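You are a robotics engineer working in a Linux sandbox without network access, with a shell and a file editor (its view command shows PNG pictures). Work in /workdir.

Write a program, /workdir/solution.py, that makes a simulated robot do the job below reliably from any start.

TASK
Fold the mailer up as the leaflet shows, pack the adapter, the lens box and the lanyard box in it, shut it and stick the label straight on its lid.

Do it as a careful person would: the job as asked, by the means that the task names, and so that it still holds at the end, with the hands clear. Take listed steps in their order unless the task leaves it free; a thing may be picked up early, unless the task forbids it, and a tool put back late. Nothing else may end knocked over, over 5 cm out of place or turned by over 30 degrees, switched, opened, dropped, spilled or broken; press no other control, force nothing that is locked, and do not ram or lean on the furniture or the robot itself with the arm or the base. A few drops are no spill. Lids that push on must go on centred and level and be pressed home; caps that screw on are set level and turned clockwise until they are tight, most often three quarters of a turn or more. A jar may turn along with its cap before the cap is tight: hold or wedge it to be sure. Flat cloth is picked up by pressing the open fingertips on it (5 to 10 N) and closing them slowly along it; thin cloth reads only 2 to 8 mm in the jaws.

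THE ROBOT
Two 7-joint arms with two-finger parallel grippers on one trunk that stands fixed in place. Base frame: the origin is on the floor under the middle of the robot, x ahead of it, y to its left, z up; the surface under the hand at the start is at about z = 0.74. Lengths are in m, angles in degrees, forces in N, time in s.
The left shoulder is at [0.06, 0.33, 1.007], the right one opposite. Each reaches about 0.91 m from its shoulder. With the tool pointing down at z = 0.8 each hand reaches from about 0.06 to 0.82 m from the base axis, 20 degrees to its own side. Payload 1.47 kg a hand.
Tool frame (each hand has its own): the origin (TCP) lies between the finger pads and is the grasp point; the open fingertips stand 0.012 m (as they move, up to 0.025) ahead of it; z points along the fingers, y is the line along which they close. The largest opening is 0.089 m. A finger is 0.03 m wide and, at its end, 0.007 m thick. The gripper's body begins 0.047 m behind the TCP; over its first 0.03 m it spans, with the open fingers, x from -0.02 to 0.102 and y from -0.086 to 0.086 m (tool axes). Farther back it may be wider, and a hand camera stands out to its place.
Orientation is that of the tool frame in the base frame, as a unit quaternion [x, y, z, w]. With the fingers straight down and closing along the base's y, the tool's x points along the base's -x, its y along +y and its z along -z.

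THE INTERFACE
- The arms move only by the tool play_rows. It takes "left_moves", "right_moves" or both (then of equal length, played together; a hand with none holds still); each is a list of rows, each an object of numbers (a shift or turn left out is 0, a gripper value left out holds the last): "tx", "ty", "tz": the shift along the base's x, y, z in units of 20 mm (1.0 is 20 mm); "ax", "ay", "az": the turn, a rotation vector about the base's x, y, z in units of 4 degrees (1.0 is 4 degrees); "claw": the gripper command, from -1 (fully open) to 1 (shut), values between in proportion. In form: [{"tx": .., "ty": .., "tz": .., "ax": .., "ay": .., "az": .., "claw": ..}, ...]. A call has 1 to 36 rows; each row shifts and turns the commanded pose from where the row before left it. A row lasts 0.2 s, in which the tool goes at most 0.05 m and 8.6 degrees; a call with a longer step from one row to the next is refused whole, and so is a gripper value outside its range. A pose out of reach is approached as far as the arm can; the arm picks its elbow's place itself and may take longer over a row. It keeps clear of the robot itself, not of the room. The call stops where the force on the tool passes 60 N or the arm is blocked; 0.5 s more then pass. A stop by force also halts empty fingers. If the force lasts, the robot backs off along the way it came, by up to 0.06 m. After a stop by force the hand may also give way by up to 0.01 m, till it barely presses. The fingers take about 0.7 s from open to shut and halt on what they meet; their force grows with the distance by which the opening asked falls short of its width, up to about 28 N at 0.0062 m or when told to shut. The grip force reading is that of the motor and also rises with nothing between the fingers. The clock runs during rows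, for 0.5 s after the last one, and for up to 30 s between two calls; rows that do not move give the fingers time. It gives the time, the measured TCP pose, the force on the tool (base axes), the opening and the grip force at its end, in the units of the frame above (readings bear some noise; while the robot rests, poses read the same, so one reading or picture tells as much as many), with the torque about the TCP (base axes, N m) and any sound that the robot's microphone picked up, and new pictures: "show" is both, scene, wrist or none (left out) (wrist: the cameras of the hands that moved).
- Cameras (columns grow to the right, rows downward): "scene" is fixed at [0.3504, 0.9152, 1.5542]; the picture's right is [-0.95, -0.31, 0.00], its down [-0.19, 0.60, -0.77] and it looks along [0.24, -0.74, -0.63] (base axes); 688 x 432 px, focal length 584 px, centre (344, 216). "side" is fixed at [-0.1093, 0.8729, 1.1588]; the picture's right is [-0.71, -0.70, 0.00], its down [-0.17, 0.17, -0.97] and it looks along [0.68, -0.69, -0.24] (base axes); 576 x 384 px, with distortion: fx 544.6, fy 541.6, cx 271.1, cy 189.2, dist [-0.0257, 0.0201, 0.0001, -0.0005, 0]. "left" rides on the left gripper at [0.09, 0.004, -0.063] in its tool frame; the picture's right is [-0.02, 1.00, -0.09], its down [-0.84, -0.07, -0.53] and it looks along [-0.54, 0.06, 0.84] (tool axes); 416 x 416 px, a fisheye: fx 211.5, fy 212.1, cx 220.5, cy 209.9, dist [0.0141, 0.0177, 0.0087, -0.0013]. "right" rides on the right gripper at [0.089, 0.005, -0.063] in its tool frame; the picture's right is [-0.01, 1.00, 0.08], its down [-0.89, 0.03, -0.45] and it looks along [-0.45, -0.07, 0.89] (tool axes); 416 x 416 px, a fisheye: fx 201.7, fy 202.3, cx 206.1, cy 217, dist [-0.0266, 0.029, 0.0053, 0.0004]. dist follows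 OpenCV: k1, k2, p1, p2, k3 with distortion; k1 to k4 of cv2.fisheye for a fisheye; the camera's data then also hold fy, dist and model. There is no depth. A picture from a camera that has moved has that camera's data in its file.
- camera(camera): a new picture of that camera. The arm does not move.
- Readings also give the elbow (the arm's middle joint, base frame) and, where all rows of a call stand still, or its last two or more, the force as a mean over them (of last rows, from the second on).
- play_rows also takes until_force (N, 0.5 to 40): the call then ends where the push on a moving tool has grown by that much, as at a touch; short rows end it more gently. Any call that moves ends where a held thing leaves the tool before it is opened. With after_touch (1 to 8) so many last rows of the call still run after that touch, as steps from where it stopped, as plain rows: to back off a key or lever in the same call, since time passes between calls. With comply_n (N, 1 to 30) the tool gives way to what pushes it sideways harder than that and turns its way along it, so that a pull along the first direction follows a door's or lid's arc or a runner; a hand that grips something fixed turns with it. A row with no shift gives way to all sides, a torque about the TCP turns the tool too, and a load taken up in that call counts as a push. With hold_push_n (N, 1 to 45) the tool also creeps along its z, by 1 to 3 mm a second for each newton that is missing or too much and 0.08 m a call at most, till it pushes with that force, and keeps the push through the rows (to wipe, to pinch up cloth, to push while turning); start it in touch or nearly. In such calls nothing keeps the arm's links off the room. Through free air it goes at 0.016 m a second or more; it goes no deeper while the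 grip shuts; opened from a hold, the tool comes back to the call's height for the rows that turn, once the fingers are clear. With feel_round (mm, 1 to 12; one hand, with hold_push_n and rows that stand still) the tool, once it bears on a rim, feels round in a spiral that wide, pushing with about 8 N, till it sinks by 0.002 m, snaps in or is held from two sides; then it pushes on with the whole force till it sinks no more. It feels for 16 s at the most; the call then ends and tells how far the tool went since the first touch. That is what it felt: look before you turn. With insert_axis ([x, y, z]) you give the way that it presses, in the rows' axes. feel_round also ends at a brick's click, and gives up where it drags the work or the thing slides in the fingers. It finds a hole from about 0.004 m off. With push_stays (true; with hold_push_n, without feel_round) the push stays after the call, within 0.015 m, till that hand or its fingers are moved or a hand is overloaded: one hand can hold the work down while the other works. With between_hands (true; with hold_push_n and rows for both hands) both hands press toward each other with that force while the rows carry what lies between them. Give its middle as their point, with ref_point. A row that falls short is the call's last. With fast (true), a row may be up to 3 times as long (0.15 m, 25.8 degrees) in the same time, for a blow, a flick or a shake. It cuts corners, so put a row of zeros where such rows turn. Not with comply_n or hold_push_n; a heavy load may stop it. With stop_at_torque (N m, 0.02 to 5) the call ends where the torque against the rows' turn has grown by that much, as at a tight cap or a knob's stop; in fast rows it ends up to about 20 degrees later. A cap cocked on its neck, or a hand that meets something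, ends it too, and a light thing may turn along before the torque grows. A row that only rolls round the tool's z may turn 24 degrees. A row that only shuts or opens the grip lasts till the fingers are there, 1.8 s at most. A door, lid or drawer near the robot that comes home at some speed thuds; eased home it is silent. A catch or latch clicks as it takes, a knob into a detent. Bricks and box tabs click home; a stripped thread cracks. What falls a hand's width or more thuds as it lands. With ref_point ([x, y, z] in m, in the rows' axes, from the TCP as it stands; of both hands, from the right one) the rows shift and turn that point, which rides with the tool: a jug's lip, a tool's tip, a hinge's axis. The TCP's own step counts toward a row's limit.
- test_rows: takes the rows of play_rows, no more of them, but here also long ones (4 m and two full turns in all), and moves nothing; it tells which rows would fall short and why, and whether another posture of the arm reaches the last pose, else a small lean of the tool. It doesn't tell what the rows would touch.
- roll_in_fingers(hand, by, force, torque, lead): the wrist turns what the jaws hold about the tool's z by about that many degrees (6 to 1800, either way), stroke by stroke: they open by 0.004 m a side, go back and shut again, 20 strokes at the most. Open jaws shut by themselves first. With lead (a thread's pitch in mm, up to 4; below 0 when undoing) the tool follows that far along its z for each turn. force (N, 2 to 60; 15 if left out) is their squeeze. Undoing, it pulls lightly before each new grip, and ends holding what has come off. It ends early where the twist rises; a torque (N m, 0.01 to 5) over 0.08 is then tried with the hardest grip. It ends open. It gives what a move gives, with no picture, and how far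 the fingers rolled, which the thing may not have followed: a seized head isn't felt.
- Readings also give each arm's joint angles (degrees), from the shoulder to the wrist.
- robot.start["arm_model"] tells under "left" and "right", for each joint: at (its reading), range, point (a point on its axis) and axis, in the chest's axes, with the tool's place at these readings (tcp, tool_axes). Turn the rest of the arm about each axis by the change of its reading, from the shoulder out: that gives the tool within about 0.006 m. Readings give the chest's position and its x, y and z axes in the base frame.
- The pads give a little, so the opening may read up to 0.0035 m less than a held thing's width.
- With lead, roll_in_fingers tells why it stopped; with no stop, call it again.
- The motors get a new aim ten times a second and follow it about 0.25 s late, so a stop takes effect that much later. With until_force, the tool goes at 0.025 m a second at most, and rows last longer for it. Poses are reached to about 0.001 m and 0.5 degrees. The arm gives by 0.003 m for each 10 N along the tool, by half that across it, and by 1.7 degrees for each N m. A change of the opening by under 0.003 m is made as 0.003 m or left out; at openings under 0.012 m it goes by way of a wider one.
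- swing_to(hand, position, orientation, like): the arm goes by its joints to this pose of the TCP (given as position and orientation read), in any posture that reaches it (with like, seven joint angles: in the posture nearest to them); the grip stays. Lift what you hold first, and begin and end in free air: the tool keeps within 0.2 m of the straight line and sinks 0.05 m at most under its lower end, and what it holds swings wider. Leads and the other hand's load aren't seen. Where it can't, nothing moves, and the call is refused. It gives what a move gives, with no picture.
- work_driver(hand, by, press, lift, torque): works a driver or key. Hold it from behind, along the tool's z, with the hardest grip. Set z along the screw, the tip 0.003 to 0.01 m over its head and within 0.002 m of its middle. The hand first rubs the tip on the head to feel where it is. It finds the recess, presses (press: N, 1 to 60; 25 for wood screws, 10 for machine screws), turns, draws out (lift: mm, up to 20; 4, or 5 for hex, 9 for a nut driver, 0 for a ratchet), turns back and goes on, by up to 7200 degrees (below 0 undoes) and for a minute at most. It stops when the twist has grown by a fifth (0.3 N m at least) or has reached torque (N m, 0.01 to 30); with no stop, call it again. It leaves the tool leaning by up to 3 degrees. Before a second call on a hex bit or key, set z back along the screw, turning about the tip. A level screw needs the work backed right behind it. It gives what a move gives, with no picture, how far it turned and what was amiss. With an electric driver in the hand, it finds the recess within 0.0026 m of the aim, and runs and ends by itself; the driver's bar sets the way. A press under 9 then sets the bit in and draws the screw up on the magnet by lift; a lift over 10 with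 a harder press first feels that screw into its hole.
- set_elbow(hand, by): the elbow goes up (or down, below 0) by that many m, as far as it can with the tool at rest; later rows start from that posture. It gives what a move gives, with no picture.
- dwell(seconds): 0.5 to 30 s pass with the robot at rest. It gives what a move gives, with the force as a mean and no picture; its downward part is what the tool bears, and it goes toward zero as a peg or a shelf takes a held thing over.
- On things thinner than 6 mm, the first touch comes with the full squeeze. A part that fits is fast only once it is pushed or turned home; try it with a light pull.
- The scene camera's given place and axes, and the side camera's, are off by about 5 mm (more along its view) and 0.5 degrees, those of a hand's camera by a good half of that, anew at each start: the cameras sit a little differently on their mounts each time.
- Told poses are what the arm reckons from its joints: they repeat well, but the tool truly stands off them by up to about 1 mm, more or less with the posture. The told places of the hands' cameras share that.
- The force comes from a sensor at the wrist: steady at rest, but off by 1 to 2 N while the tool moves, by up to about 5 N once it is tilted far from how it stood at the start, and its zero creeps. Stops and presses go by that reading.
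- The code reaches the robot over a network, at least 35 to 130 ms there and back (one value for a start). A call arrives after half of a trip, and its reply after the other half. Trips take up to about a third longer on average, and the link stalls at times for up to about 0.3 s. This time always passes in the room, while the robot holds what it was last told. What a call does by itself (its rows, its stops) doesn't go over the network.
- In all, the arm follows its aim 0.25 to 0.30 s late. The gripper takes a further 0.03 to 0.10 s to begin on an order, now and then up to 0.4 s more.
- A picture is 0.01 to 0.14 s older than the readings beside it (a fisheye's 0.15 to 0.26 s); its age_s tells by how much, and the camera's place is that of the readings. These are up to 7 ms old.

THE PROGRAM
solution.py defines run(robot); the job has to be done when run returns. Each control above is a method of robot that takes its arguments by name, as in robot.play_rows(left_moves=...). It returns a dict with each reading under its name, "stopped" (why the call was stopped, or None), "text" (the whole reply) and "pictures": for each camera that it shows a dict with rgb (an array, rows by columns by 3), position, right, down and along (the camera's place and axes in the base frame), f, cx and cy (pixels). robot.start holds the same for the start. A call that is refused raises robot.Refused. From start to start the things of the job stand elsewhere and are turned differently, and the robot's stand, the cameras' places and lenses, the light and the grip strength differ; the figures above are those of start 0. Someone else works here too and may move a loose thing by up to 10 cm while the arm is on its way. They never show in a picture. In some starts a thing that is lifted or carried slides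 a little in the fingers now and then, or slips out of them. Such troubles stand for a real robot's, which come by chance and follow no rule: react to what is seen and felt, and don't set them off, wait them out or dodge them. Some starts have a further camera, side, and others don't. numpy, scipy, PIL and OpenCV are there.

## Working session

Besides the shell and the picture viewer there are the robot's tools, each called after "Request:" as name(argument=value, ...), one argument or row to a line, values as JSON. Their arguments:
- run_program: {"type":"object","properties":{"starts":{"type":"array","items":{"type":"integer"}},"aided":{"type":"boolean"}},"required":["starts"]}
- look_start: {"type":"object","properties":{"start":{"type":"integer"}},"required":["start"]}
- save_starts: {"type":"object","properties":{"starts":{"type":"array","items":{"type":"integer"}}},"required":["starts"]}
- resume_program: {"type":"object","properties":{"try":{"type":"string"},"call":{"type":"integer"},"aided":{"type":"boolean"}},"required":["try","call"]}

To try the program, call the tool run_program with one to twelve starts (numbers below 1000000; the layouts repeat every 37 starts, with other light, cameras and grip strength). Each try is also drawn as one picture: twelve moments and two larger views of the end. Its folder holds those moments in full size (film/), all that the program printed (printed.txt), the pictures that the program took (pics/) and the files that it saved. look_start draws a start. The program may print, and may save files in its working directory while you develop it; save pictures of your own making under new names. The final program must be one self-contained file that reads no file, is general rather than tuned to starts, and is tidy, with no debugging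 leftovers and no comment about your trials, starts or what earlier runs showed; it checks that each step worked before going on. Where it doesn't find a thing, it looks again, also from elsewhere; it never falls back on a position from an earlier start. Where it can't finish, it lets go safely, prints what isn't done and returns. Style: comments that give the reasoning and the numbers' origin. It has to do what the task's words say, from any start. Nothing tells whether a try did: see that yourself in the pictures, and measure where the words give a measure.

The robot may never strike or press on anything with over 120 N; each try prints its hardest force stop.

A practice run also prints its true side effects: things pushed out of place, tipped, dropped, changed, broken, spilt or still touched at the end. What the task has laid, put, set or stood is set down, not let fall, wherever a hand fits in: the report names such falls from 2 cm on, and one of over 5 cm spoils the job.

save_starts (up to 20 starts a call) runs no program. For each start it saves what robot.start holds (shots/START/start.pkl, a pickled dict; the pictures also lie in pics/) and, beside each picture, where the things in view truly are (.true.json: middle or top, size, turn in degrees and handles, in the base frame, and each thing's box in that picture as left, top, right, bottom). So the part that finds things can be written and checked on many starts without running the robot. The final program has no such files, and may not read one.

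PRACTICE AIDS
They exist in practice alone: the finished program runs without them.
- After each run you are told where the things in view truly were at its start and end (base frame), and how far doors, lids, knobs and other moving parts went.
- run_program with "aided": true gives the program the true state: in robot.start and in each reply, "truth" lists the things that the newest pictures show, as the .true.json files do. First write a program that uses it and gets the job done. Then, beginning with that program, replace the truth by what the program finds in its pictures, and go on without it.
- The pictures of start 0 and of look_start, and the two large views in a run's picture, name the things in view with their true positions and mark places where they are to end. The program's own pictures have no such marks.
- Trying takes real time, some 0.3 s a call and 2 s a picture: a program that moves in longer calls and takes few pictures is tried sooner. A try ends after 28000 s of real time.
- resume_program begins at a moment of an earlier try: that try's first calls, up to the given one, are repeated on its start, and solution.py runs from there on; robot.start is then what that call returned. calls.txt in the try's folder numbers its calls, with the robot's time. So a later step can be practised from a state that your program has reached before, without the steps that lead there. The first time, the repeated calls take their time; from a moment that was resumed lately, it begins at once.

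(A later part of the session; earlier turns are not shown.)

```bash
cd /workdir && ls && wc -l src/* dev/* && cat src/a_head.py src/b_arm.py
```

```text
dev
lg.sh
mk.sh
pics
runs
shots
solution.py
src
start0
tmp
   87 src/a_head.py
  228 src/b_arm.py
   77 src/c_model.py
  277 src/f_job.py
   29 dev/aid.py
    2 dev/armstart.py
   43 dev/dbg.py
   24 dev/e1.py
   22 dev/e2.py
   10 dev/e3.py
   17 dev/geo.py
   54 dev/geom.py
  203 dev/lib0.py
   19 dev/mont.py
   16 dev/summ.py
   16 dev/t.py
   13 dev/top.py
   15 dev/util.py
   27 dev/x1.py
    5 dev/x10.py
   20 dev/x11.py
   14 dev/x12.py
   15 dev/x13.py
   20 dev/x14.py
   24 dev/x15.py
   19 dev/x16.py
    8 dev/x17.py
   25 dev/x18.py
   42 dev/x2.py
   19 dev/x3.py
   26 dev/x4.py
    9 dev/x5.py
   24 dev/x6.py
   13 dev/x7.py
   17 dev/x8.py
    9 dev/x9.py
   22 dev/xh.py
 1510 total
import re
from collections import namedtuple
from functools import partial

import cv2
import numpy as np
from scipy.optimize import least_squares
from scipy.spatial.transform import Rotation

HANDS = ("left", "right")
HAND = {-1: "left", 1: "right"}  # the hand that serves each side of the mailer
UP = np.array([0.0, 0.0, 1.0])


class Trouble(Exception):
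    """A step did not work; the text says which."""


# ---------------------------------------------------------------- geometry

def vec(*values):
    return np.array(values, float)


def unit(v):
    v = np.asarray(v, float)
    return v / np.linalg.norm(v, axis=-1, keepdims=True)


def sin(degrees):
    return np.sin(np.radians(degrees))


def cos(degrees):
    return np.cos(np.radians(degrees))


def heading(x, y):
    return np.degrees(np.arctan2(y, x))


def wrap(degrees, period=360):
    return (degrees + period / 2) % period - period / 2


def turn(axis, degrees):
    """Rotation matrix about a unit axis."""
    return cv2.Rodrigues(np.asarray(axis, float) * np.radians(degrees))[0]


def turn_between(first, second):
    """Rotation vector, in degrees, that takes one orientation to the other."""
    return Rotation.from_matrix(second @ first.T).as_rotvec(degrees=True)


def from_rotvec(degrees):
    return cv2.Rodrigues(np.radians(np.asarray(degrees, float)))[0]


def aim(camera, lean_u=0.0, lean_v=0.0):
    """Tool orientation: fingers down and the hand's camera toward the heading
    `camera`, then the wrist leaned over toward +u and +v by so many degrees."""
    upright = turn(UP, camera) @ np.diag([1.0, -1.0, -1.0])
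    return from_rotvec([-lean_v, lean_u, 0]) @ upright


class Frame:
    """A level frame (u, v, z) with its origin on the table. With side = -1 it
    is mirrored in u, so that one description of a move serves both hands."""

    def __init__(self, origin, yaw, side=1):
        self.origin, self.yaw, self.side = np.array(origin, float), float(yaw), side
        self.axes = turn(UP, yaw) @ np.diag([side, 1.0, 1.0])

    def mirrored(self, side):
        return Frame(self.origin, self.yaw, side)

    def point(self, local):
        return self.origin + np.asarray(local, float) @ self.axes.T

    def local(self, point):
        return (np.asarray(point, float) - self.origin) @ self.axes

    def orient(self, tool):
        return self.axes @ tool @ np.diag([1.0, self.side, 1.0])


# ---------------------------------------------------------------- the arms

OPEN = 88.8  # the jaws' largest opening
FINGER = vec(15, 6.5)  # half a fingertip's width, and its thickness
# N m per radian at each joint, from pressing the hands on a table and
# comparing the commanded with the measured pose.
JOINT_STIFFNESS = vec(900, 1250, 900, 850, 850, 700, 700)
TOOL_GIVE = vec(0.15, 0.15, 0.3)  # mm per N along the tool's axes (data sheet)

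# A commanded TCP pose, the jaws' opening and the least number of rows to it.
Way = namedtuple("Way", "position tool opening rows", defaults=(None, None, None, 1))
PAUSE = Way(rows=2)  # two still rows make the force reading a mean


def finger_length(opening):
    """How far the fingertips stand ahead of the TCP: 12 mm when open; they
    swing on 55 mm links that then stand 35.5 mm out and 42 mm ahead."""
    return 12.0 - 42.0 + np.sqrt(55.0**2 - (35.5 - (OPEN - opening) / 2) ** 2)


class Arm:
    """Kinematics of one arm, from the model that the robot gives."""

    def __init__(self, start, hand):
        model = start["arm_model"][hand]
        chest = np.array(start["chest position"])
        self.zero = np.array(model["at"])
        self.limits = np.array(model["range"])
        self.points = 1000 * (np.array(model["point"]) + chest)
        self.axes = unit(model["axis"])
        self.tcp = 1000 * (np.array(model["tcp"]) + chest)
        self.tool = Rotation.from_matrix(np.array(model["tool_axes"]).T).as_matrix()
        self.shoulder = self.points[0]

    def forward(self, joints):
        """TCP, tool orientation, and a point on and the axis of each joint."""
        rotation, shift, points, axes = np.eye(3), np.zeros(3), [], []
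        for point, axis, angle in zip(self.points, self.axes, joints - self.zero):
            points.append(rotation @ point + shift)
            axes.append(rotation @ axis)
            step = turn(axis, angle)
            shift = shift + rotation @ (point - step @ point)
            rotation = rotation @ step
        return rotation @ self.tcp + shift, rotation @ self.tool, np.array(points), np.array(axes)

    def solve(self, position, tool, joints, tidy=False):
        """Joint angles for a pose, near the given ones, and the miss in mm.
        With `tidy`, the spare freedom keeps the elbow up and the last joint
        off its stops."""
        joints = np.array(joints, float)
        for count in range(45):
            tcp, now, points, axes = self.forward(joints)
            error = np.r_[position - tcp, 300 * np.radians(turn_between(now, tool))]
            tidying = tidy and count < 25
            if np.linalg.norm(error) < 0.1 and not tidying:
                break
            jacobian = np.vstack([np.cross(axes, tcp - points).T, 300 * axes.T])
            inverse = jacobian.T @ np.linalg.inv(jacobian @ jacobian.T + 100 * np.eye(6))
            step = np.degrees(inverse @ error)
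            if tidying:
                wish = np.zeros(7)
                wish[2] = -0.3 * joints[2]
                wish[6] = np.clip(joints[6], -150, 150) - joints[6]
                step += wish - inverse @ jacobian @ wish
            joints += step * min(1.0, 20 / (np.abs(step).max() + 1e-9))
            joints[:6] = np.clip(joints[:6], self.limits[:6, 0] + 3, self.limits[:6, 1] - 3)
            # The elbow is stretched at about 23 degrees; keep some bend.
            joints[3] = max(joints[3], 35.0)
        return joints, np.linalg.norm(error)

    def posture(self, position, tool):
        """The elbow-up joint angles for a pose, and the miss in mm."""
        wrist = position - 250 * tool[:, 2] - self.shoulder
        seed = vec(heading(*wrist[:2]) * self.axes[0, 2], 20, 0, 95, 0, 65, 0)
        now = self.forward(seed)
        seed[6] = turn_between(now[1], tool) @ now[3][6]
        joints, _ = self.solve(position, tool, seed)
        joints[6] = wrap(joints[6])
        return self.solve(position, tool, joints, tidy=True)

    def give(self, joints, force):
        """How far the TCP yields to a force on the tool."""
        tcp, tool, points, axes = self.forward(joints)
        jacobian = np.cross(axes, tcp - points).T
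        in_joints = jacobian @ (jacobian.T @ force / JOINT_STIFFNESS) / 1000
        return in_joints + tool @ (tool.T @ force * TOOL_GIVE)


class Hands:
    """Moves the hands through waypoints. Rows are steps from the commanded
    pose, which differs from the measured one under load, so it is tracked."""

    def __init__(self, robot):
        self.robot, self.reply = robot, robot.start
        self.arms = {hand: Arm(robot.start, hand) for hand in HANDS}
        self.command = {hand: Way(self.position(hand), self.tool(hand), self.opening(hand))
                        for hand in HANDS}

    def position(self, hand):
        return 1000 * np.array(self.reply[hand + "_position"])

    def tool(self, hand):
        return Rotation.from_quat(self.reply[hand + "_orientation"]).as_matrix()

    def opening(self, hand):
        return 1000 * self.reply[hand + "_gripper_width"]

    def force(self, hand):
        return np.array(self.reply[hand + "_ft_force"])

    def joints(self, hand):
        return np.array(self.reply[hand + "_joint angles"])

    def fingertips(self, hand):
        return self.position(hand) + self.tool(hand)[:, 2] * finger_length(self.opening(hand))

    def way(self, hand, frame, tip, tool, opening=0.0, pad=None, corner=None, push=None, rows=1):
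        """The waypoint that puts the middle between the fingertips at `tip`.
        With `pad`, a direction, it is the pad's end of the finger on that side,
        and with `corner` the fingertips' foremost corner in that direction.
        With `push`, the aim lies as far beyond as makes that force."""
        offset = vec(0, 0, finger_length(opening))
        if pad is not None:
            offset[1] = np.sign(pad @ tool[:, 1]) * opening / 2
        if corner is not None:
            offset[:2] = np.clip(10 * (corner @ tool[:, :2]), -1, 1) * (FINGER + (0, opening / 2))
        tool = frame.orient(tool)
        position = frame.point(tip) - tool @ (offset * (1, frame.side, 1))
        if push is not None:
            joints, _ = self.arms[hand].solve(position, tool, self.joints(hand))
            position = position + self.arms[hand].give(joints, frame.axes @ push)
        return Way(position, tool, opening, rows)

    def _steps(self, hand, ways, stride):
        """One waypoint a row; a row may turn 8.6 degrees at the most."""
        last, steps = self.command[hand], []
        for way in ways:
            way = Way(*(old if new is None else new for old, new in zip(last, way)))
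            shift, rotvec = way.position - last.position, turn_between(last.tool, way.tool)
            rows = int(np.ceil(max(way.rows, np.linalg.norm(shift) / stride,
                                   np.linalg.norm(rotvec) / 8.4) - 1e-6))
            for part in np.arange(1, rows + 1) / rows:
                steps.append(Way(last.position + part * shift, from_rotvec(part * rotvec) @ last.tool,
                                 last.opening + part * (way.opening - last.opening)))
            last = way
        return steps

    @staticmethod
    def _row(last, way):
        values = np.r_[(way.position - last.position) / 20, turn_between(last.tool, way.tool) / 4]
        row = dict(zip(("tx", "ty", "tz", "ax", "ay", "az"), values.tolist()))
        if abs(way.opening - last.opening) > 1e-6:
            row["claw"] = float(np.clip(1 - 2 * way.opening / OPEN, -1, 1))
        return row

    def move(self, paths, stride=40.0, carrying=False, **options):
        """Plays {hand: waypoints}. Returns why it was stopped, or None.

        The robot stops when something leaves its fingers. A flap that they
        only brush counts too, so the move goes on unless `carrying`."""
        steps = {hand: self._steps(hand, ways, stride) for hand, ways in paths.items()}
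        while any(steps.values()):
            count = min(36, max(map(len, steps.values())))  # a call takes 36 rows
            parts = {hand: [self.command[hand]] + steps.get(hand, [])[:count] for hand in HANDS}
            parts = {hand: part + part[-1:] * (count + 1 - len(part)) for hand, part in parts.items()}
            rows = {hand + "_moves": [self._row(*pair) for pair in zip(parts[hand], parts[hand][1:])]
                    for hand in steps}
            self.reply = self.robot.play_rows(**rows, **options)
            short = re.search(r"out of reach\D*(\d+)", self.reply["text"])
            stopped = self.reply["stopped"] or (short and f"out of reach in row {short.group(1)}")
            if not stopped:
                self.command = {hand: part[-1] for hand, part in parts.items()}
                steps = {hand: own[count:] for hand, own in steps.items()}
                continue
            told = re.search(r"in row (\d+)", stopped)
            row = int(told.group(1)) if told else count
            for hand, part in parts.items():
                self._after_stop(hand, stopped, part[row - 1], part[row])
            if carrying or "left the tool" not in stopped:
                return stopped
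            steps = {hand: [parts[hand][row]] + steps.get(hand, [])[row:] for hand in HANDS}
            steps = {hand: self._steps(hand, ways, stride) for hand, ways in steps.items()}
        return None

    def _after_stop(self, hand, stopped, before, after):
        """Follows what the robot says it has done with the commanded pose."""
        if "row's line" in stopped:
            along = after.position - before.position
            part = (self.position(hand) - before.position) @ along / (along @ along + 1e-9)
            self.command[hand] = after._replace(position=before.position + part * along)
        else:
            self.command[hand] = Way(self.position(hand), self.tool(hand), before.opening)

    def swing(self, hand, way):
        """Goes by the joints, through free air, to a pose in a tidy posture."""
        like, _ = self.arms[hand].posture(way.position, way.tool)
        if np.abs(like - self.joints(hand)).max() < 12:
            return
        try:
            self.reply = self.robot.swing_to(
                hand=hand, position=(way.position / 1000).tolist(),
                orientation=Rotation.from_matrix(way.tool).as_quat().tolist(), like=like.tolist())
        except self.robot.Refused:
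            print("refused", hand, self.joints(hand), like)
            return
        if self.reply["stopped"]:
            for each in HANDS:
                self._after_stop(each, self.reply["stopped"], self.command[each], None)
        else:
            self.command[hand] = way._replace(opening=self.command[hand].opening)

    def travel(self, hand, way, height):
        """Goes up to a height, straight across and down to a pose.

        A swing may dip by 80 mm, so the way across is made of rows. They turn
        the tool as evenly turning joints would, which keeps the wrist off its
        stops; a swing on the spot then sets the elbow right."""
        arm, now = self.arms[hand], self.command[hand]
        first, last = (place + UP * max(0, height - place[2]) for place in (now.position, way.position))
        self.move({hand: [Way(first)]}) if height > now.position[2] else None
        joints, (goal, _) = self.joints(hand), arm.posture(last, way.tool)
        count = int(max(np.abs(goal - joints).max() / 16, np.linalg.norm(last - first) / 80)) + 1
        self.move({hand: [Way(first + part * (last - first), arm.forward(joints + part * (goal - joints))[1])
                          for part in np.arange(1, count) / count] + [Way(last, way.tool, way.opening)]})
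        if np.abs(goal - self.joints(hand)).max() > 12: print("travel", hand, self.joints(hand), goal)
        self.swing(hand, Way(last, way.tool))
        return self.move({hand: [Way(last, way.tool, way.opening), way]})
```

```bash
cd /workdir && cat src/c_model.py src/f_job.py
```

```text
# ---------------------------------------------------------------- the mailer

CARD = 2.8       # thickness of the board
HALF_U = 93.3    # from the middle of the base to the side walls' creases
HALF_V = 46.5    # from the middle of the base to the long walls' creases
WALL = 58.0      # height of a wall, crease to crease
LID = 90.0       # from the lid's hinge to the tuck flap's crease

Panel = namedtuple("Panel", "parent pivot axis outline")


def die_cut():
    """The blank's panels as measured on rectified pictures of it. u points to
    the right and v toward the lid; parents come before their children."""

    def whole(half):
        return half + [(-u, v) for u, v in reversed(half)]

    panels = {
        "base": (None, (0, 0), (1, 0), whole([(HALF_U, -HALF_V), (HALF_U, HALF_V)])),
        "front": ("base", (0, -HALF_V), (-1, 0),
                  whole([(4, -94), (9, -98), (11, -104.5), (90, -104.5), (90, -HALF_V)])),
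        "back": ("base", (0, HALF_V), (1, 0), whole([(90, HALF_V), (90, 104.5)])),
        "lid": ("back", (0, 104.5), (1, 0), whole([(82.3, 104.5), (82.3, 194.5)])),
        "tuck": ("lid", (0, 194.5), (1, 0),
                 whole([(76.5, 194.5), (76.5, 227), (74.5, 236), (69, 242.5), (60, 245)])),
    }
    ear = [(90, 50), (128, 50), (132, 54), (132, 88), (106, 102.3), (90, 102.3)]
    wing = [(82.3, 107.5), (95, 111), (108, 120), (120, 133), (131, 149), (131, 171), (82.3, 188)]
    for side, name in HAND.items():
        for part, parent, crease, outline in (
                ("front ear", "front", 90, [(u, -v) for u, v in ear]),
                ("back ear", "back", 90, ear),
                ("wing", "lid", 82.3, wing),
                ("outer", "base", HALF_U, [(HALF_U, -48), (151.3, -48), (151.3, 48), (HALF_U, 48)]),
                ("top", name + " outer", 151.3,
                 [(151.3, -43.7), (158.1, -43.7), (158.1, 43.7), (151.3, 43.7)]),
                ("inner", name + " top", 158.1,
                 [(158.1, -43.7), (214, -40.7), (214, 40.7), (158.1, 43.7)])):
            panels[f"{name} {part}"] = (parent, (side * crease, 0), (0, -side),
                                        [(side * u, v) for u, v in outline])
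    return {name: Panel(parent, vec(*pivot, CARD / 2), vec(*axis, 0),
                        np.array([(u, v, CARD / 2) for u, v in outline]))
            for name, (parent, pivot, axis, outline) in panels.items()}


PANELS = die_cut()


def panel_poses(angles):
    """Rotation and shift of each panel when the creases stand at `angles`."""
    poses = {None: (np.eye(3), np.zeros(3))}
    for name, panel in PANELS.items():
        rotation, shift = poses[panel.parent]
        fold = turn(panel.axis, angles.get(name, 0.0))
        poses[name] = (rotation @ fold, shift + rotation @ (panel.pivot - fold @ panel.pivot))
    return poses


def folded(angles, name, u, v, above=0.0):
    """Where the flat blank's point (u, v) of a panel is after folding; `above`
    counts from the board's middle toward the face that lay upward."""
    rotation, shift = panel_poses(angles)[name]
    return rotation @ vec(u, v, CARD / 2 + above) + shift




BOX_TOP = WALL + CARD
LABEL_U = 15.0  # the leaflet shows the label this far right of the lid's middle
LABEL_SIZE = vec(80, 60)
# The feeder, in the frame of the label that lies on it.
FEEDER_SIZE = vec(120, 110, 75)
FEEDER_MIDDLE = vec(0, 57, 0)
FEEDER_CORNER = vec(-52, 14, 0)
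LABEL_HINGE = -10.0  # the part that stands out over the peeling bar bends here
LABEL_GRIP = vec(-18, -6.5, 0)

# ---------------------------------------------------------------- the job

DOWN = vec(0, 0, -1)
INWARD = vec(-1, 0, 0)


def arc(first, last, step=10):
    """Angles from just after `first` up to `last`."""
    return np.linspace(first, last, int(abs(last - first) / step) + 2)[1:]


def stay(seconds):
    return Way(rows=round(5 * seconds))


class Job:
    def __init__(self, robot):
        self.robot, self.hands = robot, Hands(robot)
        self.frame = None  # the mailer's
        self.angles = {}  # of its creases
        self.packed = []

    def at(self, side, tip, tool, opening=0.0, **details):
        """A waypoint in the mailer's frame, with +u toward that hand's side."""
        return self.hands.way(HAND[side], self.frame.mirrored(side), tip, tool, opening, **details)

    def go(self, side, ways, other=None, **options):
        paths = {HAND[side]: ways, HAND[-side]: other}
        return self.hands.move({hand: own for hand, own in paths.items() if own}, **options)

    def on_face(self, side, angles, panel, u, v, tool, **details):
        """The shut fingertips against the outer face of a folded panel."""
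        normal = panel_poses(angles)[panel][0] @ UP
        return self.at(side, folded(angles, panel, u, v, -CARD / 2), tool, corner=normal, **details)

    def pressing(self, side, u, v, force, lean=12, z=CARD):
        """Waypoints that set the shut fingertips down and hold the card there."""
        tool = aim(0, lean)
        return [self.at(side, (u, v, z + 14), tool, corner=DOWN),
                self.at(side, (u, v, z), tool, corner=DOWN, rows=2),
                self.at(side, (u, v, z), tool, corner=DOWN, push=force * DOWN, rows=3)]

    def rim_grip(self, side, opening=0.0, lift=0.0, roll=0.0, **details):
        """The jaws astride the front wall; `roll` tips the mailer to this side."""
        u, z, lean = (30, 38, 2) if self.packed else (45, 25, 15)
        tip, tipping = vec(u, -HALF_V - 0.5, z + lift), turn((0, 1, 0), roll)
        pivot = vec(115, 0, 0)
        return self.at(side, pivot + tipping @ (tip - pivot), tipping @ aim(0, lean, -1), opening, **details)

    def gripping(self, side):
        return [self.rim_grip(side, 32, 55), self.rim_grip(side, 32, rows=3), self.rim_grip(side)]

    def releasing(self, side):
        return [self.rim_grip(side), self.rim_grip(side, 32), self.rim_grip(side, 32, 55)]

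    def carry_blank(self, side, frames):
        hand, tool = HAND[side], aim(180)
        self.hands.swing(hand, self.at(side, (231, 0, 110), tool, OPEN))
        self.go(side, [self.at(side, (231, 0, 6), tool, OPEN, rows=4), PAUSE]); self.note('above', side)
        self.go(side, [self.at(side, (231, 0, -0.5), tool, OPEN), self.at(side, (205, 0, -0.5), tool, OPEN, rows=3),
                       Way(opening=76), PAUSE]); self.note('pinched', side)
        ways = [self.at(side, (205, 0, 3), tool, OPEN)._replace(opening=None)]
        for self.frame in frames:
            ways.append(self.at(side, (205, 0, 5), tool, OPEN)._replace(opening=None))
        self.go(side, ways + [PAUSE], stride=20, carrying=True); self.note('carried', side)
        self.go(side, [Way(opening=OPEN), self.at(side, (222, 0, 15), tool, OPEN), self.at(side, (200, 0, 110), aim(180, 15), OPEN)])
        self.note('dropped', side)

    def fold_front(self, side):
        tool = aim(90, 0, -40)

        def under(angle):
            rim = folded({"front": angle}, "front", 35, -HALF_V - WALL, -CARD / 2)
            return self.at(side, rim + tool @ (-FINGER[0], 0, 14), tool)

        def against(angle, lean, radius, **details):
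            return self.on_face(side, {"front": angle}, "front", 35, -HALF_V - radius,
                                aim(90, 0, -lean), **details)

        hold = self.pressing(-side, 45, 25, 35, 20)
        self.go(side, [self.at(side, (35, -140, 40), tool), self.at(side, (35, -135, -35), tool), under(-10)],
                [self.at(-side, (45, 25, 70), aim(0, 20))] + hold); self.note('under', side)
        self.go(side, [under(angle) for angle in arc(-10, 50)]
                + [against(angle, 40, 44) for angle in arc(55, 110, 14)]
                + [against(125, 32, 47), against(138, 25, 50),
                   against(142, 25, 50, push=vec(0, 9, -33), rows=3), stay(4)]); self.note('pressed', side)
        self.go(side, [against(138, 25, 50, rows=2), against(110, 30, 50), against(80, 35, 50),
                       self.at(side, (60, -110, 70), tool)])
        self.go(-side, hold[1::-1] + [self.at(-side, (45, 0, 80), aim(0, 15))]); self.note('front', side)

    def fold_back(self, side):
        def crank(angle, radius=178, u=55, lean=(53, 0), **details):
            return self.on_face(side, {"back": angle}, "back", u, HALF_V + radius, aim(180, *lean), **details)

        tool = aim(180, 53)
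        self.go(-side, self.gripping(-side) + [self.rim_grip(-side, roll=17, rows=5)],
                [self.at(side, (150, 225, 90), tool)]); self.note('rolled', side)
        self.go(side, [self.at(side, (125, 225, 18), tool), self.at(side, (58, 225, 18), tool, rows=3)]); self.note('under', side)
        hold = self.pressing(-side, 45, -20, 30)
        self.go(-side, [self.rim_grip(-side, rows=4)] + self.releasing(-side)[1:]); self.note('down', side)
        self.go(-side, [self.at(-side, (45, -15, 75), aim(0, 12), rows=3)] + hold); self.note('held', side)
        self.go(side, [crank(angle) for angle in arc(10, 95)] + [stay(2)]); self.note('95', side)
        self.go(side, [crank(angle) for angle in arc(95, 42, 14)]); self.note('42', side)
        beside = self.pressing(-side, 185, 0, 30)
        self.go(-side, hold[1::-1] + beside)
        self.go(side, [crank(angle) for angle in arc(42, 92)]
                + [crank(110, 170, 50, (50, 18)), crank(125, 140, 45, (40, 25)),
                   crank(132, 100, 40, (30, 25)), crank(136, 50, 35, (20, 25)),
                   crank(142, 50, 35, (20, 25), push=vec(0, -9, -33), rows=3), stay(4)]); self.note('pressed', side)
        self.go(side, [crank(136, 50, 35, (20, 25), rows=2), crank(110, 52, 45, (35, 30)),
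                       self.at(side, (70, 90, 70), aim(180, 45, 30)), self.at(side, (110, 150, 90), aim(180, 45, 15)),
                       self.at(side, (190, 110, 110), aim(180, 35)), self.at(side, (190, 0, 110), aim(180, 30))])
        self.go(-side, beside[1::-1] + [self.at(-side, (185, -30, 85), aim(0, 15))]); self.note('back', side)

    def fold_ears(self, side):
        give = 40 * cos(self.angles["back"])
        front, behind, back = aim(180, 35), aim(205, 50, -15), aim(165, 55, -15)

        def tips(tool, *places):
            return [self.at(side, (u, v, 26), tool) for u, v in places]

        self.go(side, [self.at(side, (130, -88, 80), front)] + tips(front, (122, -88)))
        self.go(side, tips(front, (122, -35), (114, -21), (95, -16), (79, -18), (73, -25)) + [stay(2.4)], stride=18); self.note('front ear', side)
        self.go(side, tips(front, (125, -22)) + tips(behind, (160, 0), (160, 92), (124, 92)))
        self.go(side, tips(behind, (122, 35), (114, 22)) + tips(back, (95, 15), (79, 19 + give), (72, 26 + give)) + [stay(2.4)], stride=18); self.note('back ear', side)
        self.go(side, tips(back, (90, 22), (130, 22)) + [self.at(side, (190, 0, 110), aim(180, 30))]); self.note('ears', side)

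    def lid_grip(self, side, u=70, v=HALF_V, opening=0.0, **details):
        return self.at(side, (u, v, 120 + (u - 70) / 4), aim(0, 55), opening, **details)

    def raise_side(self, side):
        def lifting(u, z, lean, **details):
            tool = aim(180, lean)
            return self.at(side, vec(u, -10, z) - FINGER[0] * tool[:, 0], tool, **details)

        self.go(side, [lifting(240, 100, 48), lifting(235, 38, 53, rows=4), lifting(190, 37, 53, rows=3)],
                [self.rim_grip(-side, roll=12, rows=4)]); self.note('under', side)
        self.go(side, [lifting(182, 44, 53, rows=4), lifting(148, 82, 50, rows=3), lifting(90, 102, 40, rows=3), stay(2)],
                [self.rim_grip(-side, rows=4), self.rim_grip(-side, push=8 * DOWN)]); self.note('90', side)
        self.go(side, [lifting(160, 95, 35), lifting(200, 100, 25)])

    def roll_side(self, side):
        def astride(u, z, opening, lean=0, **details):
            return self.at(side, (u, -6, z), aim(-90, lean) @ turn((0, 1, 0), -8), opening, pad=INWARD, **details)

        self.go(side, [self.at(side, (215, -15, 100), aim(180)), astride(205, 66, 56)])
        self.go(side, [astride(175, 74, 56), astride(140, 95, 56), astride(107, 103, 56), astride(72, 92, 56)], stride=18); self.note('45', side)
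        self.go(side, [astride(53, 66, 56, -4), astride(53, 50, 52, -9), astride(57, 30, 46, -14)], stride=12); self.note('130', side)
        self.go(side, [astride(69, 21, 34, -14), astride(79, 22, 19, -9), astride(87.5, 26, 6, -2), PAUSE], stride=5); self.note('in', side)
        self.go(side, [astride(87.5, 19, 6, -2, rows=3), PAUSE]); self.note('seat', side)
        self.go(side, [astride(76, 22, 30, rows=2), astride(76, 75, 30), astride(88, 75, 0, -8)]); self.note('up', side)
        self.go(side, [astride(88, 63, 0, -8, rows=2), astride(88, 62, 0, -8, push=18 * DOWN, rows=3), stay(2)]); self.note('home', side)
        self.go(side, [astride(88, 72, 0, -8, rows=2), astride(110, 120, 0)]); self.note('off', side)
        self.go(side, [self.at(side, (190, -20, 120), aim(-120)), self.at(side, (190, 0, 110), aim(180, 30))]); self.note('look', side)

    def fold_wing(self, side):
        start, rest = folded(self.angles, "lid", 82.3, 140)[1], 50

        def jaws(u, v, z=80, lean=60, opening=45, **details):
            return self.at(side, (u, v, z), aim(180, lean), opening, pad=vec(0, -1, 0), **details)

        self.go(side, [jaws(185, rest, 100, 50), jaws(165, start + 32, 84), jaws(120, start + 32)]); self.note('behind', side)
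        self.go(side, [jaws(120, 26)], stride=12); self.note('30', side)
        self.go(side, [jaws(113, 14)], stride=12); self.note('60', side)
        self.go(side, [jaws(98, rest - 34, 90, 65)], stride=12); self.note('90', side)
        self.go(side, [jaws(76, rest - 28, 101, 70, 40)], stride=12); self.note('120', side)
        self.go(side, [jaws(58, rest - 22, 106, 75, 28), jaws(50, rest - 14, 106, 75, 16)], stride=12); self.note('swept', side)
        self.go(side, [jaws(46, rest - 8.5, 106, 75, 5, rows=3), stay(4)]); self.note('held', side)
        self.go(side, [jaws(58, rest - 30, 106, 75, 40), jaws(90, rest - 32, 106, 70), jaws(190, rest - 40, 110, 50)], stride=25); self.note('wing', side)

    def backstop(self, side):
        tool, forward = aim(90, 45, 25), vec(0, -1, 0)
        return [self.at(side, (150, 80, 90), tool), self.at(side, (45, 62, 24), tool, corner=forward),
                self.at(side, (25, HALF_V - 1, 20), tool, corner=forward, rows=3)]

    def crease_tuck(self, side):
        def pinch(lid, tuck, opening=0.0, u=62, v=226, **details):
            angles = dict(back=90, lid=lid, tuck=tuck)
            tool = panel_poses(angles)["tuck"][0] @ np.array([[0, 0, -1], [-1, 0, 0], [0, 1, 0]])
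            return self.at(side, folded(angles, "tuck", u, v), tool, opening, **details)

        lid, tuck = self.angles.get("lid", 0), self.angles.get("tuck", 0)
        self.hands.swing(HAND[side], self.at(side, (180, 40, 220), aim(0, 80)))
        self.go(side, [pinch(lid, tuck, 45, 130), pinch(lid, tuck, 45, rows=3), pinch(lid, tuck)]); self.note('pinched', side)
        self.go(side, [pinch(angle / 6, angle) for angle in arc(0, 95, 8)]); self.note('tuck', side)
        self.go(side, [pinch(angle, 95) for angle in arc(16, 25, 8)] + [stay(2)]); self.note('tuck', side)
        self.go(side, [pinch(angle, 120 - angle) for angle in arc(25, 40, 5)] + [PAUSE]); self.note('lid', side)
        self.go(side, [pinch(angle, 120 - angle) for angle in arc(40, 50, 5)] + [stay(2)]); self.note('lid', side)
        self.off_tuck(side, pinch)

    def off_tuck(self, side, pinch):
        self.go(side, [pinch(30, 56, rows=4), pinch(30, 56, 36), pinch(30, 56, 36, 62, 272, rows=2), pinch(30, 56, 36, 130, 280)]); self.note('off', side)

    def shut_lid(self, side):
        def astride(lid, tuck, down, lean, opening, clear=0.0, **details):
            spot = folded(dict(back=90, lid=lid, tuck=tuck), "tuck", 0, 194.5 + down, -CARD / 2 - clear)
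            return self.at(side, spot, aim(180, 0, lean), opening, pad=vec(0, -1, 0), **details)

        def on_lid(lid, opening, lean, **details):
            spot = folded({"back": 90, "lid": lid}, "lid", 0, 194.5 - 38, -CARD / 2)
            return self.at(side, spot, aim(180, 0, lean), opening, pad=vec(0, 1, 0), **details)

        self.go(side, [self.at(side, (110, -20, 175), aim(180, 15), 60), astride(26, 52, 39, 0, 60, 18),
                       astride(33, 58, 40, 0, 56, rows=3), PAUSE]); self.note('on', side)
        self.go(side, [astride(39, 72, 39, 0, 54), astride(42, 87, 38, 0, 54), PAUSE], stride=6); self.note('85', side)
        self.go(side, [astride(44, 103, 37, -2, 50), astride(46, 120, 36, -11, 41), PAUSE], stride=6); self.note('114', side)
        self.go(side, [astride(54, 120, 36, -19, 41), astride(62, 118, 35, -24, 41), PAUSE], stride=6); self.note('in', side)
        self.go(side, [on_lid(68, 41, -17), on_lid(74, 42, -10), on_lid(80, 45, -4), PAUSE], stride=4); self.note('80', side)
        self.go(side, [on_lid(84, 64, 0, rows=4), on_lid(93, 64, 0), PAUSE], stride=4); self.note('home', side)
        self.go(side, [on_lid(85, 64, 0, rows=2), self.at(side, (0, -38, 110), aim(180), 64), self.at(side, (170, 0, 120), aim(180, 30), 64)]); self.note('shut', side)


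    def shove_feeder(self, label, shift):
        """Slides the feeder with two fingertips against one of its faces."""
        normal = round(heading(*-shift[:2]) / 90) * 90
        face = Frame(label.point(FEEDER_MIDDLE), label.yaw + normal)
        shift = turn(UP, -normal) @ shift
        camera = min((0, 180), key=lambda angle: abs(wrap(face.yaw + angle)))
        touch = vec(FEEDER_SIZE[normal // 90 % 2] / 2 + FINGER[0], 0, -35)
        touch[1] = 20 * shift[1] / shift[0]

        def jaws(place, out=0, up=0):
            return self.hands.way("right", face, place + (out, 0, up), aim(camera), 60)

        self.hands.travel("right", jaws(touch, 15, 70))
        self.go(1, [jaws(touch, 15)])
        self.go(1, [jaws(touch + shift), PAUSE], stride=8); self.note('shoved', 1)
        self.go(1, [jaws(touch + shift, 15), jaws(touch + shift, 15, 110)])

    def peel_label(self, label):
        """The label clings harder than the feeder weighs, so the left hand
        holds the feeder down while the right one lifts the label."""
        toward = min(50, heading(*(FEEDER_CORNER - label.local(self.hands.arms["left"].shoulder))[:2]))
        spot = vec(-45 - 15 * sin(toward) - 5 * cos(toward), FEEDER_CORNER[1], 0)
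        finger = turn(UP, toward) @ aim(90, -50)

        def holding(z, back=0, **details):
            return self.hands.way("left", label, spot + z * UP - back * finger[:, 2], finger, corner=DOWN, **details)

        def jaws(back=0, z=0, opening=0, pitch=6, **details):
            return self.hands.way("right", label, LABEL_GRIP + (0, -back, z), aim(0, 0, pitch - 90), opening, **details)

        self.go(1, [self.hands.raised("right", self.hands.command["right"])])
        self.hands.swing("right", jaws(75, 140, 20, 35))
        self.go(1, [jaws(75, 50, 20, 35), jaws(40, 6, 20), PAUSE])
        idle = self.hands.force("right")
        self.go(1, [jaws(0, 0, 20, rows=4), jaws(rows=4), PAUSE]); self.note('pinched', 1)
        self.hands.travel("left", holding(25))
        self.go(-1, [holding(0, rows=4), holding(0, push=28 * DOWN, rows=8), PAUSE]); self.note('held', 1)
        for lift in range(6, 60, 2):
            self.go(1, [jaws(0, lift, rows=2), PAUSE])
            if not 4 < np.linalg.norm(self.hands.force("right") - idle) < 56:
                break
        self.go(-1, [holding(0, rows=4), holding(30), holding(30, 130)])
        self.go(1, [jaws(40, 60)], stride=15); self.note('free', 1)

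    def stick_label(self):
        def jaws(z, pitch, back=0, opening=0, **details):
            far, tilt = vec(0, LABEL_SIZE[1] / 2, 0), turn((-1, 0, 0), pitch)
            tool = tilt @ aim(0, 0, -90)
            tip = far + tilt @ (LABEL_GRIP - far) + (LABEL_U, 0, BOX_TOP + z)
            return self.at(1, tip - back * tool[:, 2], tool, opening, **details)

        def dab(u, v, z, **details):
            return self.at(-1, (-LABEL_U - u, v, BOX_TOP + z), aim(0, 0, 10), **details)

        self.hands.travel("left", self.at(-1, (110, 20, 150), aim(0, 10)))
        self.go(1, [jaws(75, 18)], stride=20); self.note('over', -1)
        self.go(1, [jaws(15, 18), jaws(4, 18, rows=3), PAUSE], stride=15); self.note('near', -1)
        self.go(1, [jaws(0, 18, rows=3), PAUSE], stride=15); self.note('laid', -1)
        self.go(-1, [dab(-40, 22, 60), dab(0, 22, 20), dab(0, 22, 3, rows=3), dab(0, 22, 0, push=6 * DOWN, rows=2), stay(1)]); self.note('tacked', -1)
        self.go(1, [jaws(3, 18, opening=6), jaws(3, 18, 35, opening=6, rows=3), jaws(60, 18, 70, opening=6)]); self.note('off', -1)
        self.go(-1, [dab(0, 22, 15, rows=2), PAUSE]); self.note('up', -1)
        for u, v in ((0, 5), (0, -20)):
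            self.go(-1, [dab(u, v, 20), dab(u, v, 1, rows=3), dab(u, v, 0, push=7 * DOWN, rows=2), stay(1)]); self.note('dab', -1)
            self.go(-1, [dab(u, v, 20, rows=2), PAUSE]); self.note('up', -1)
```

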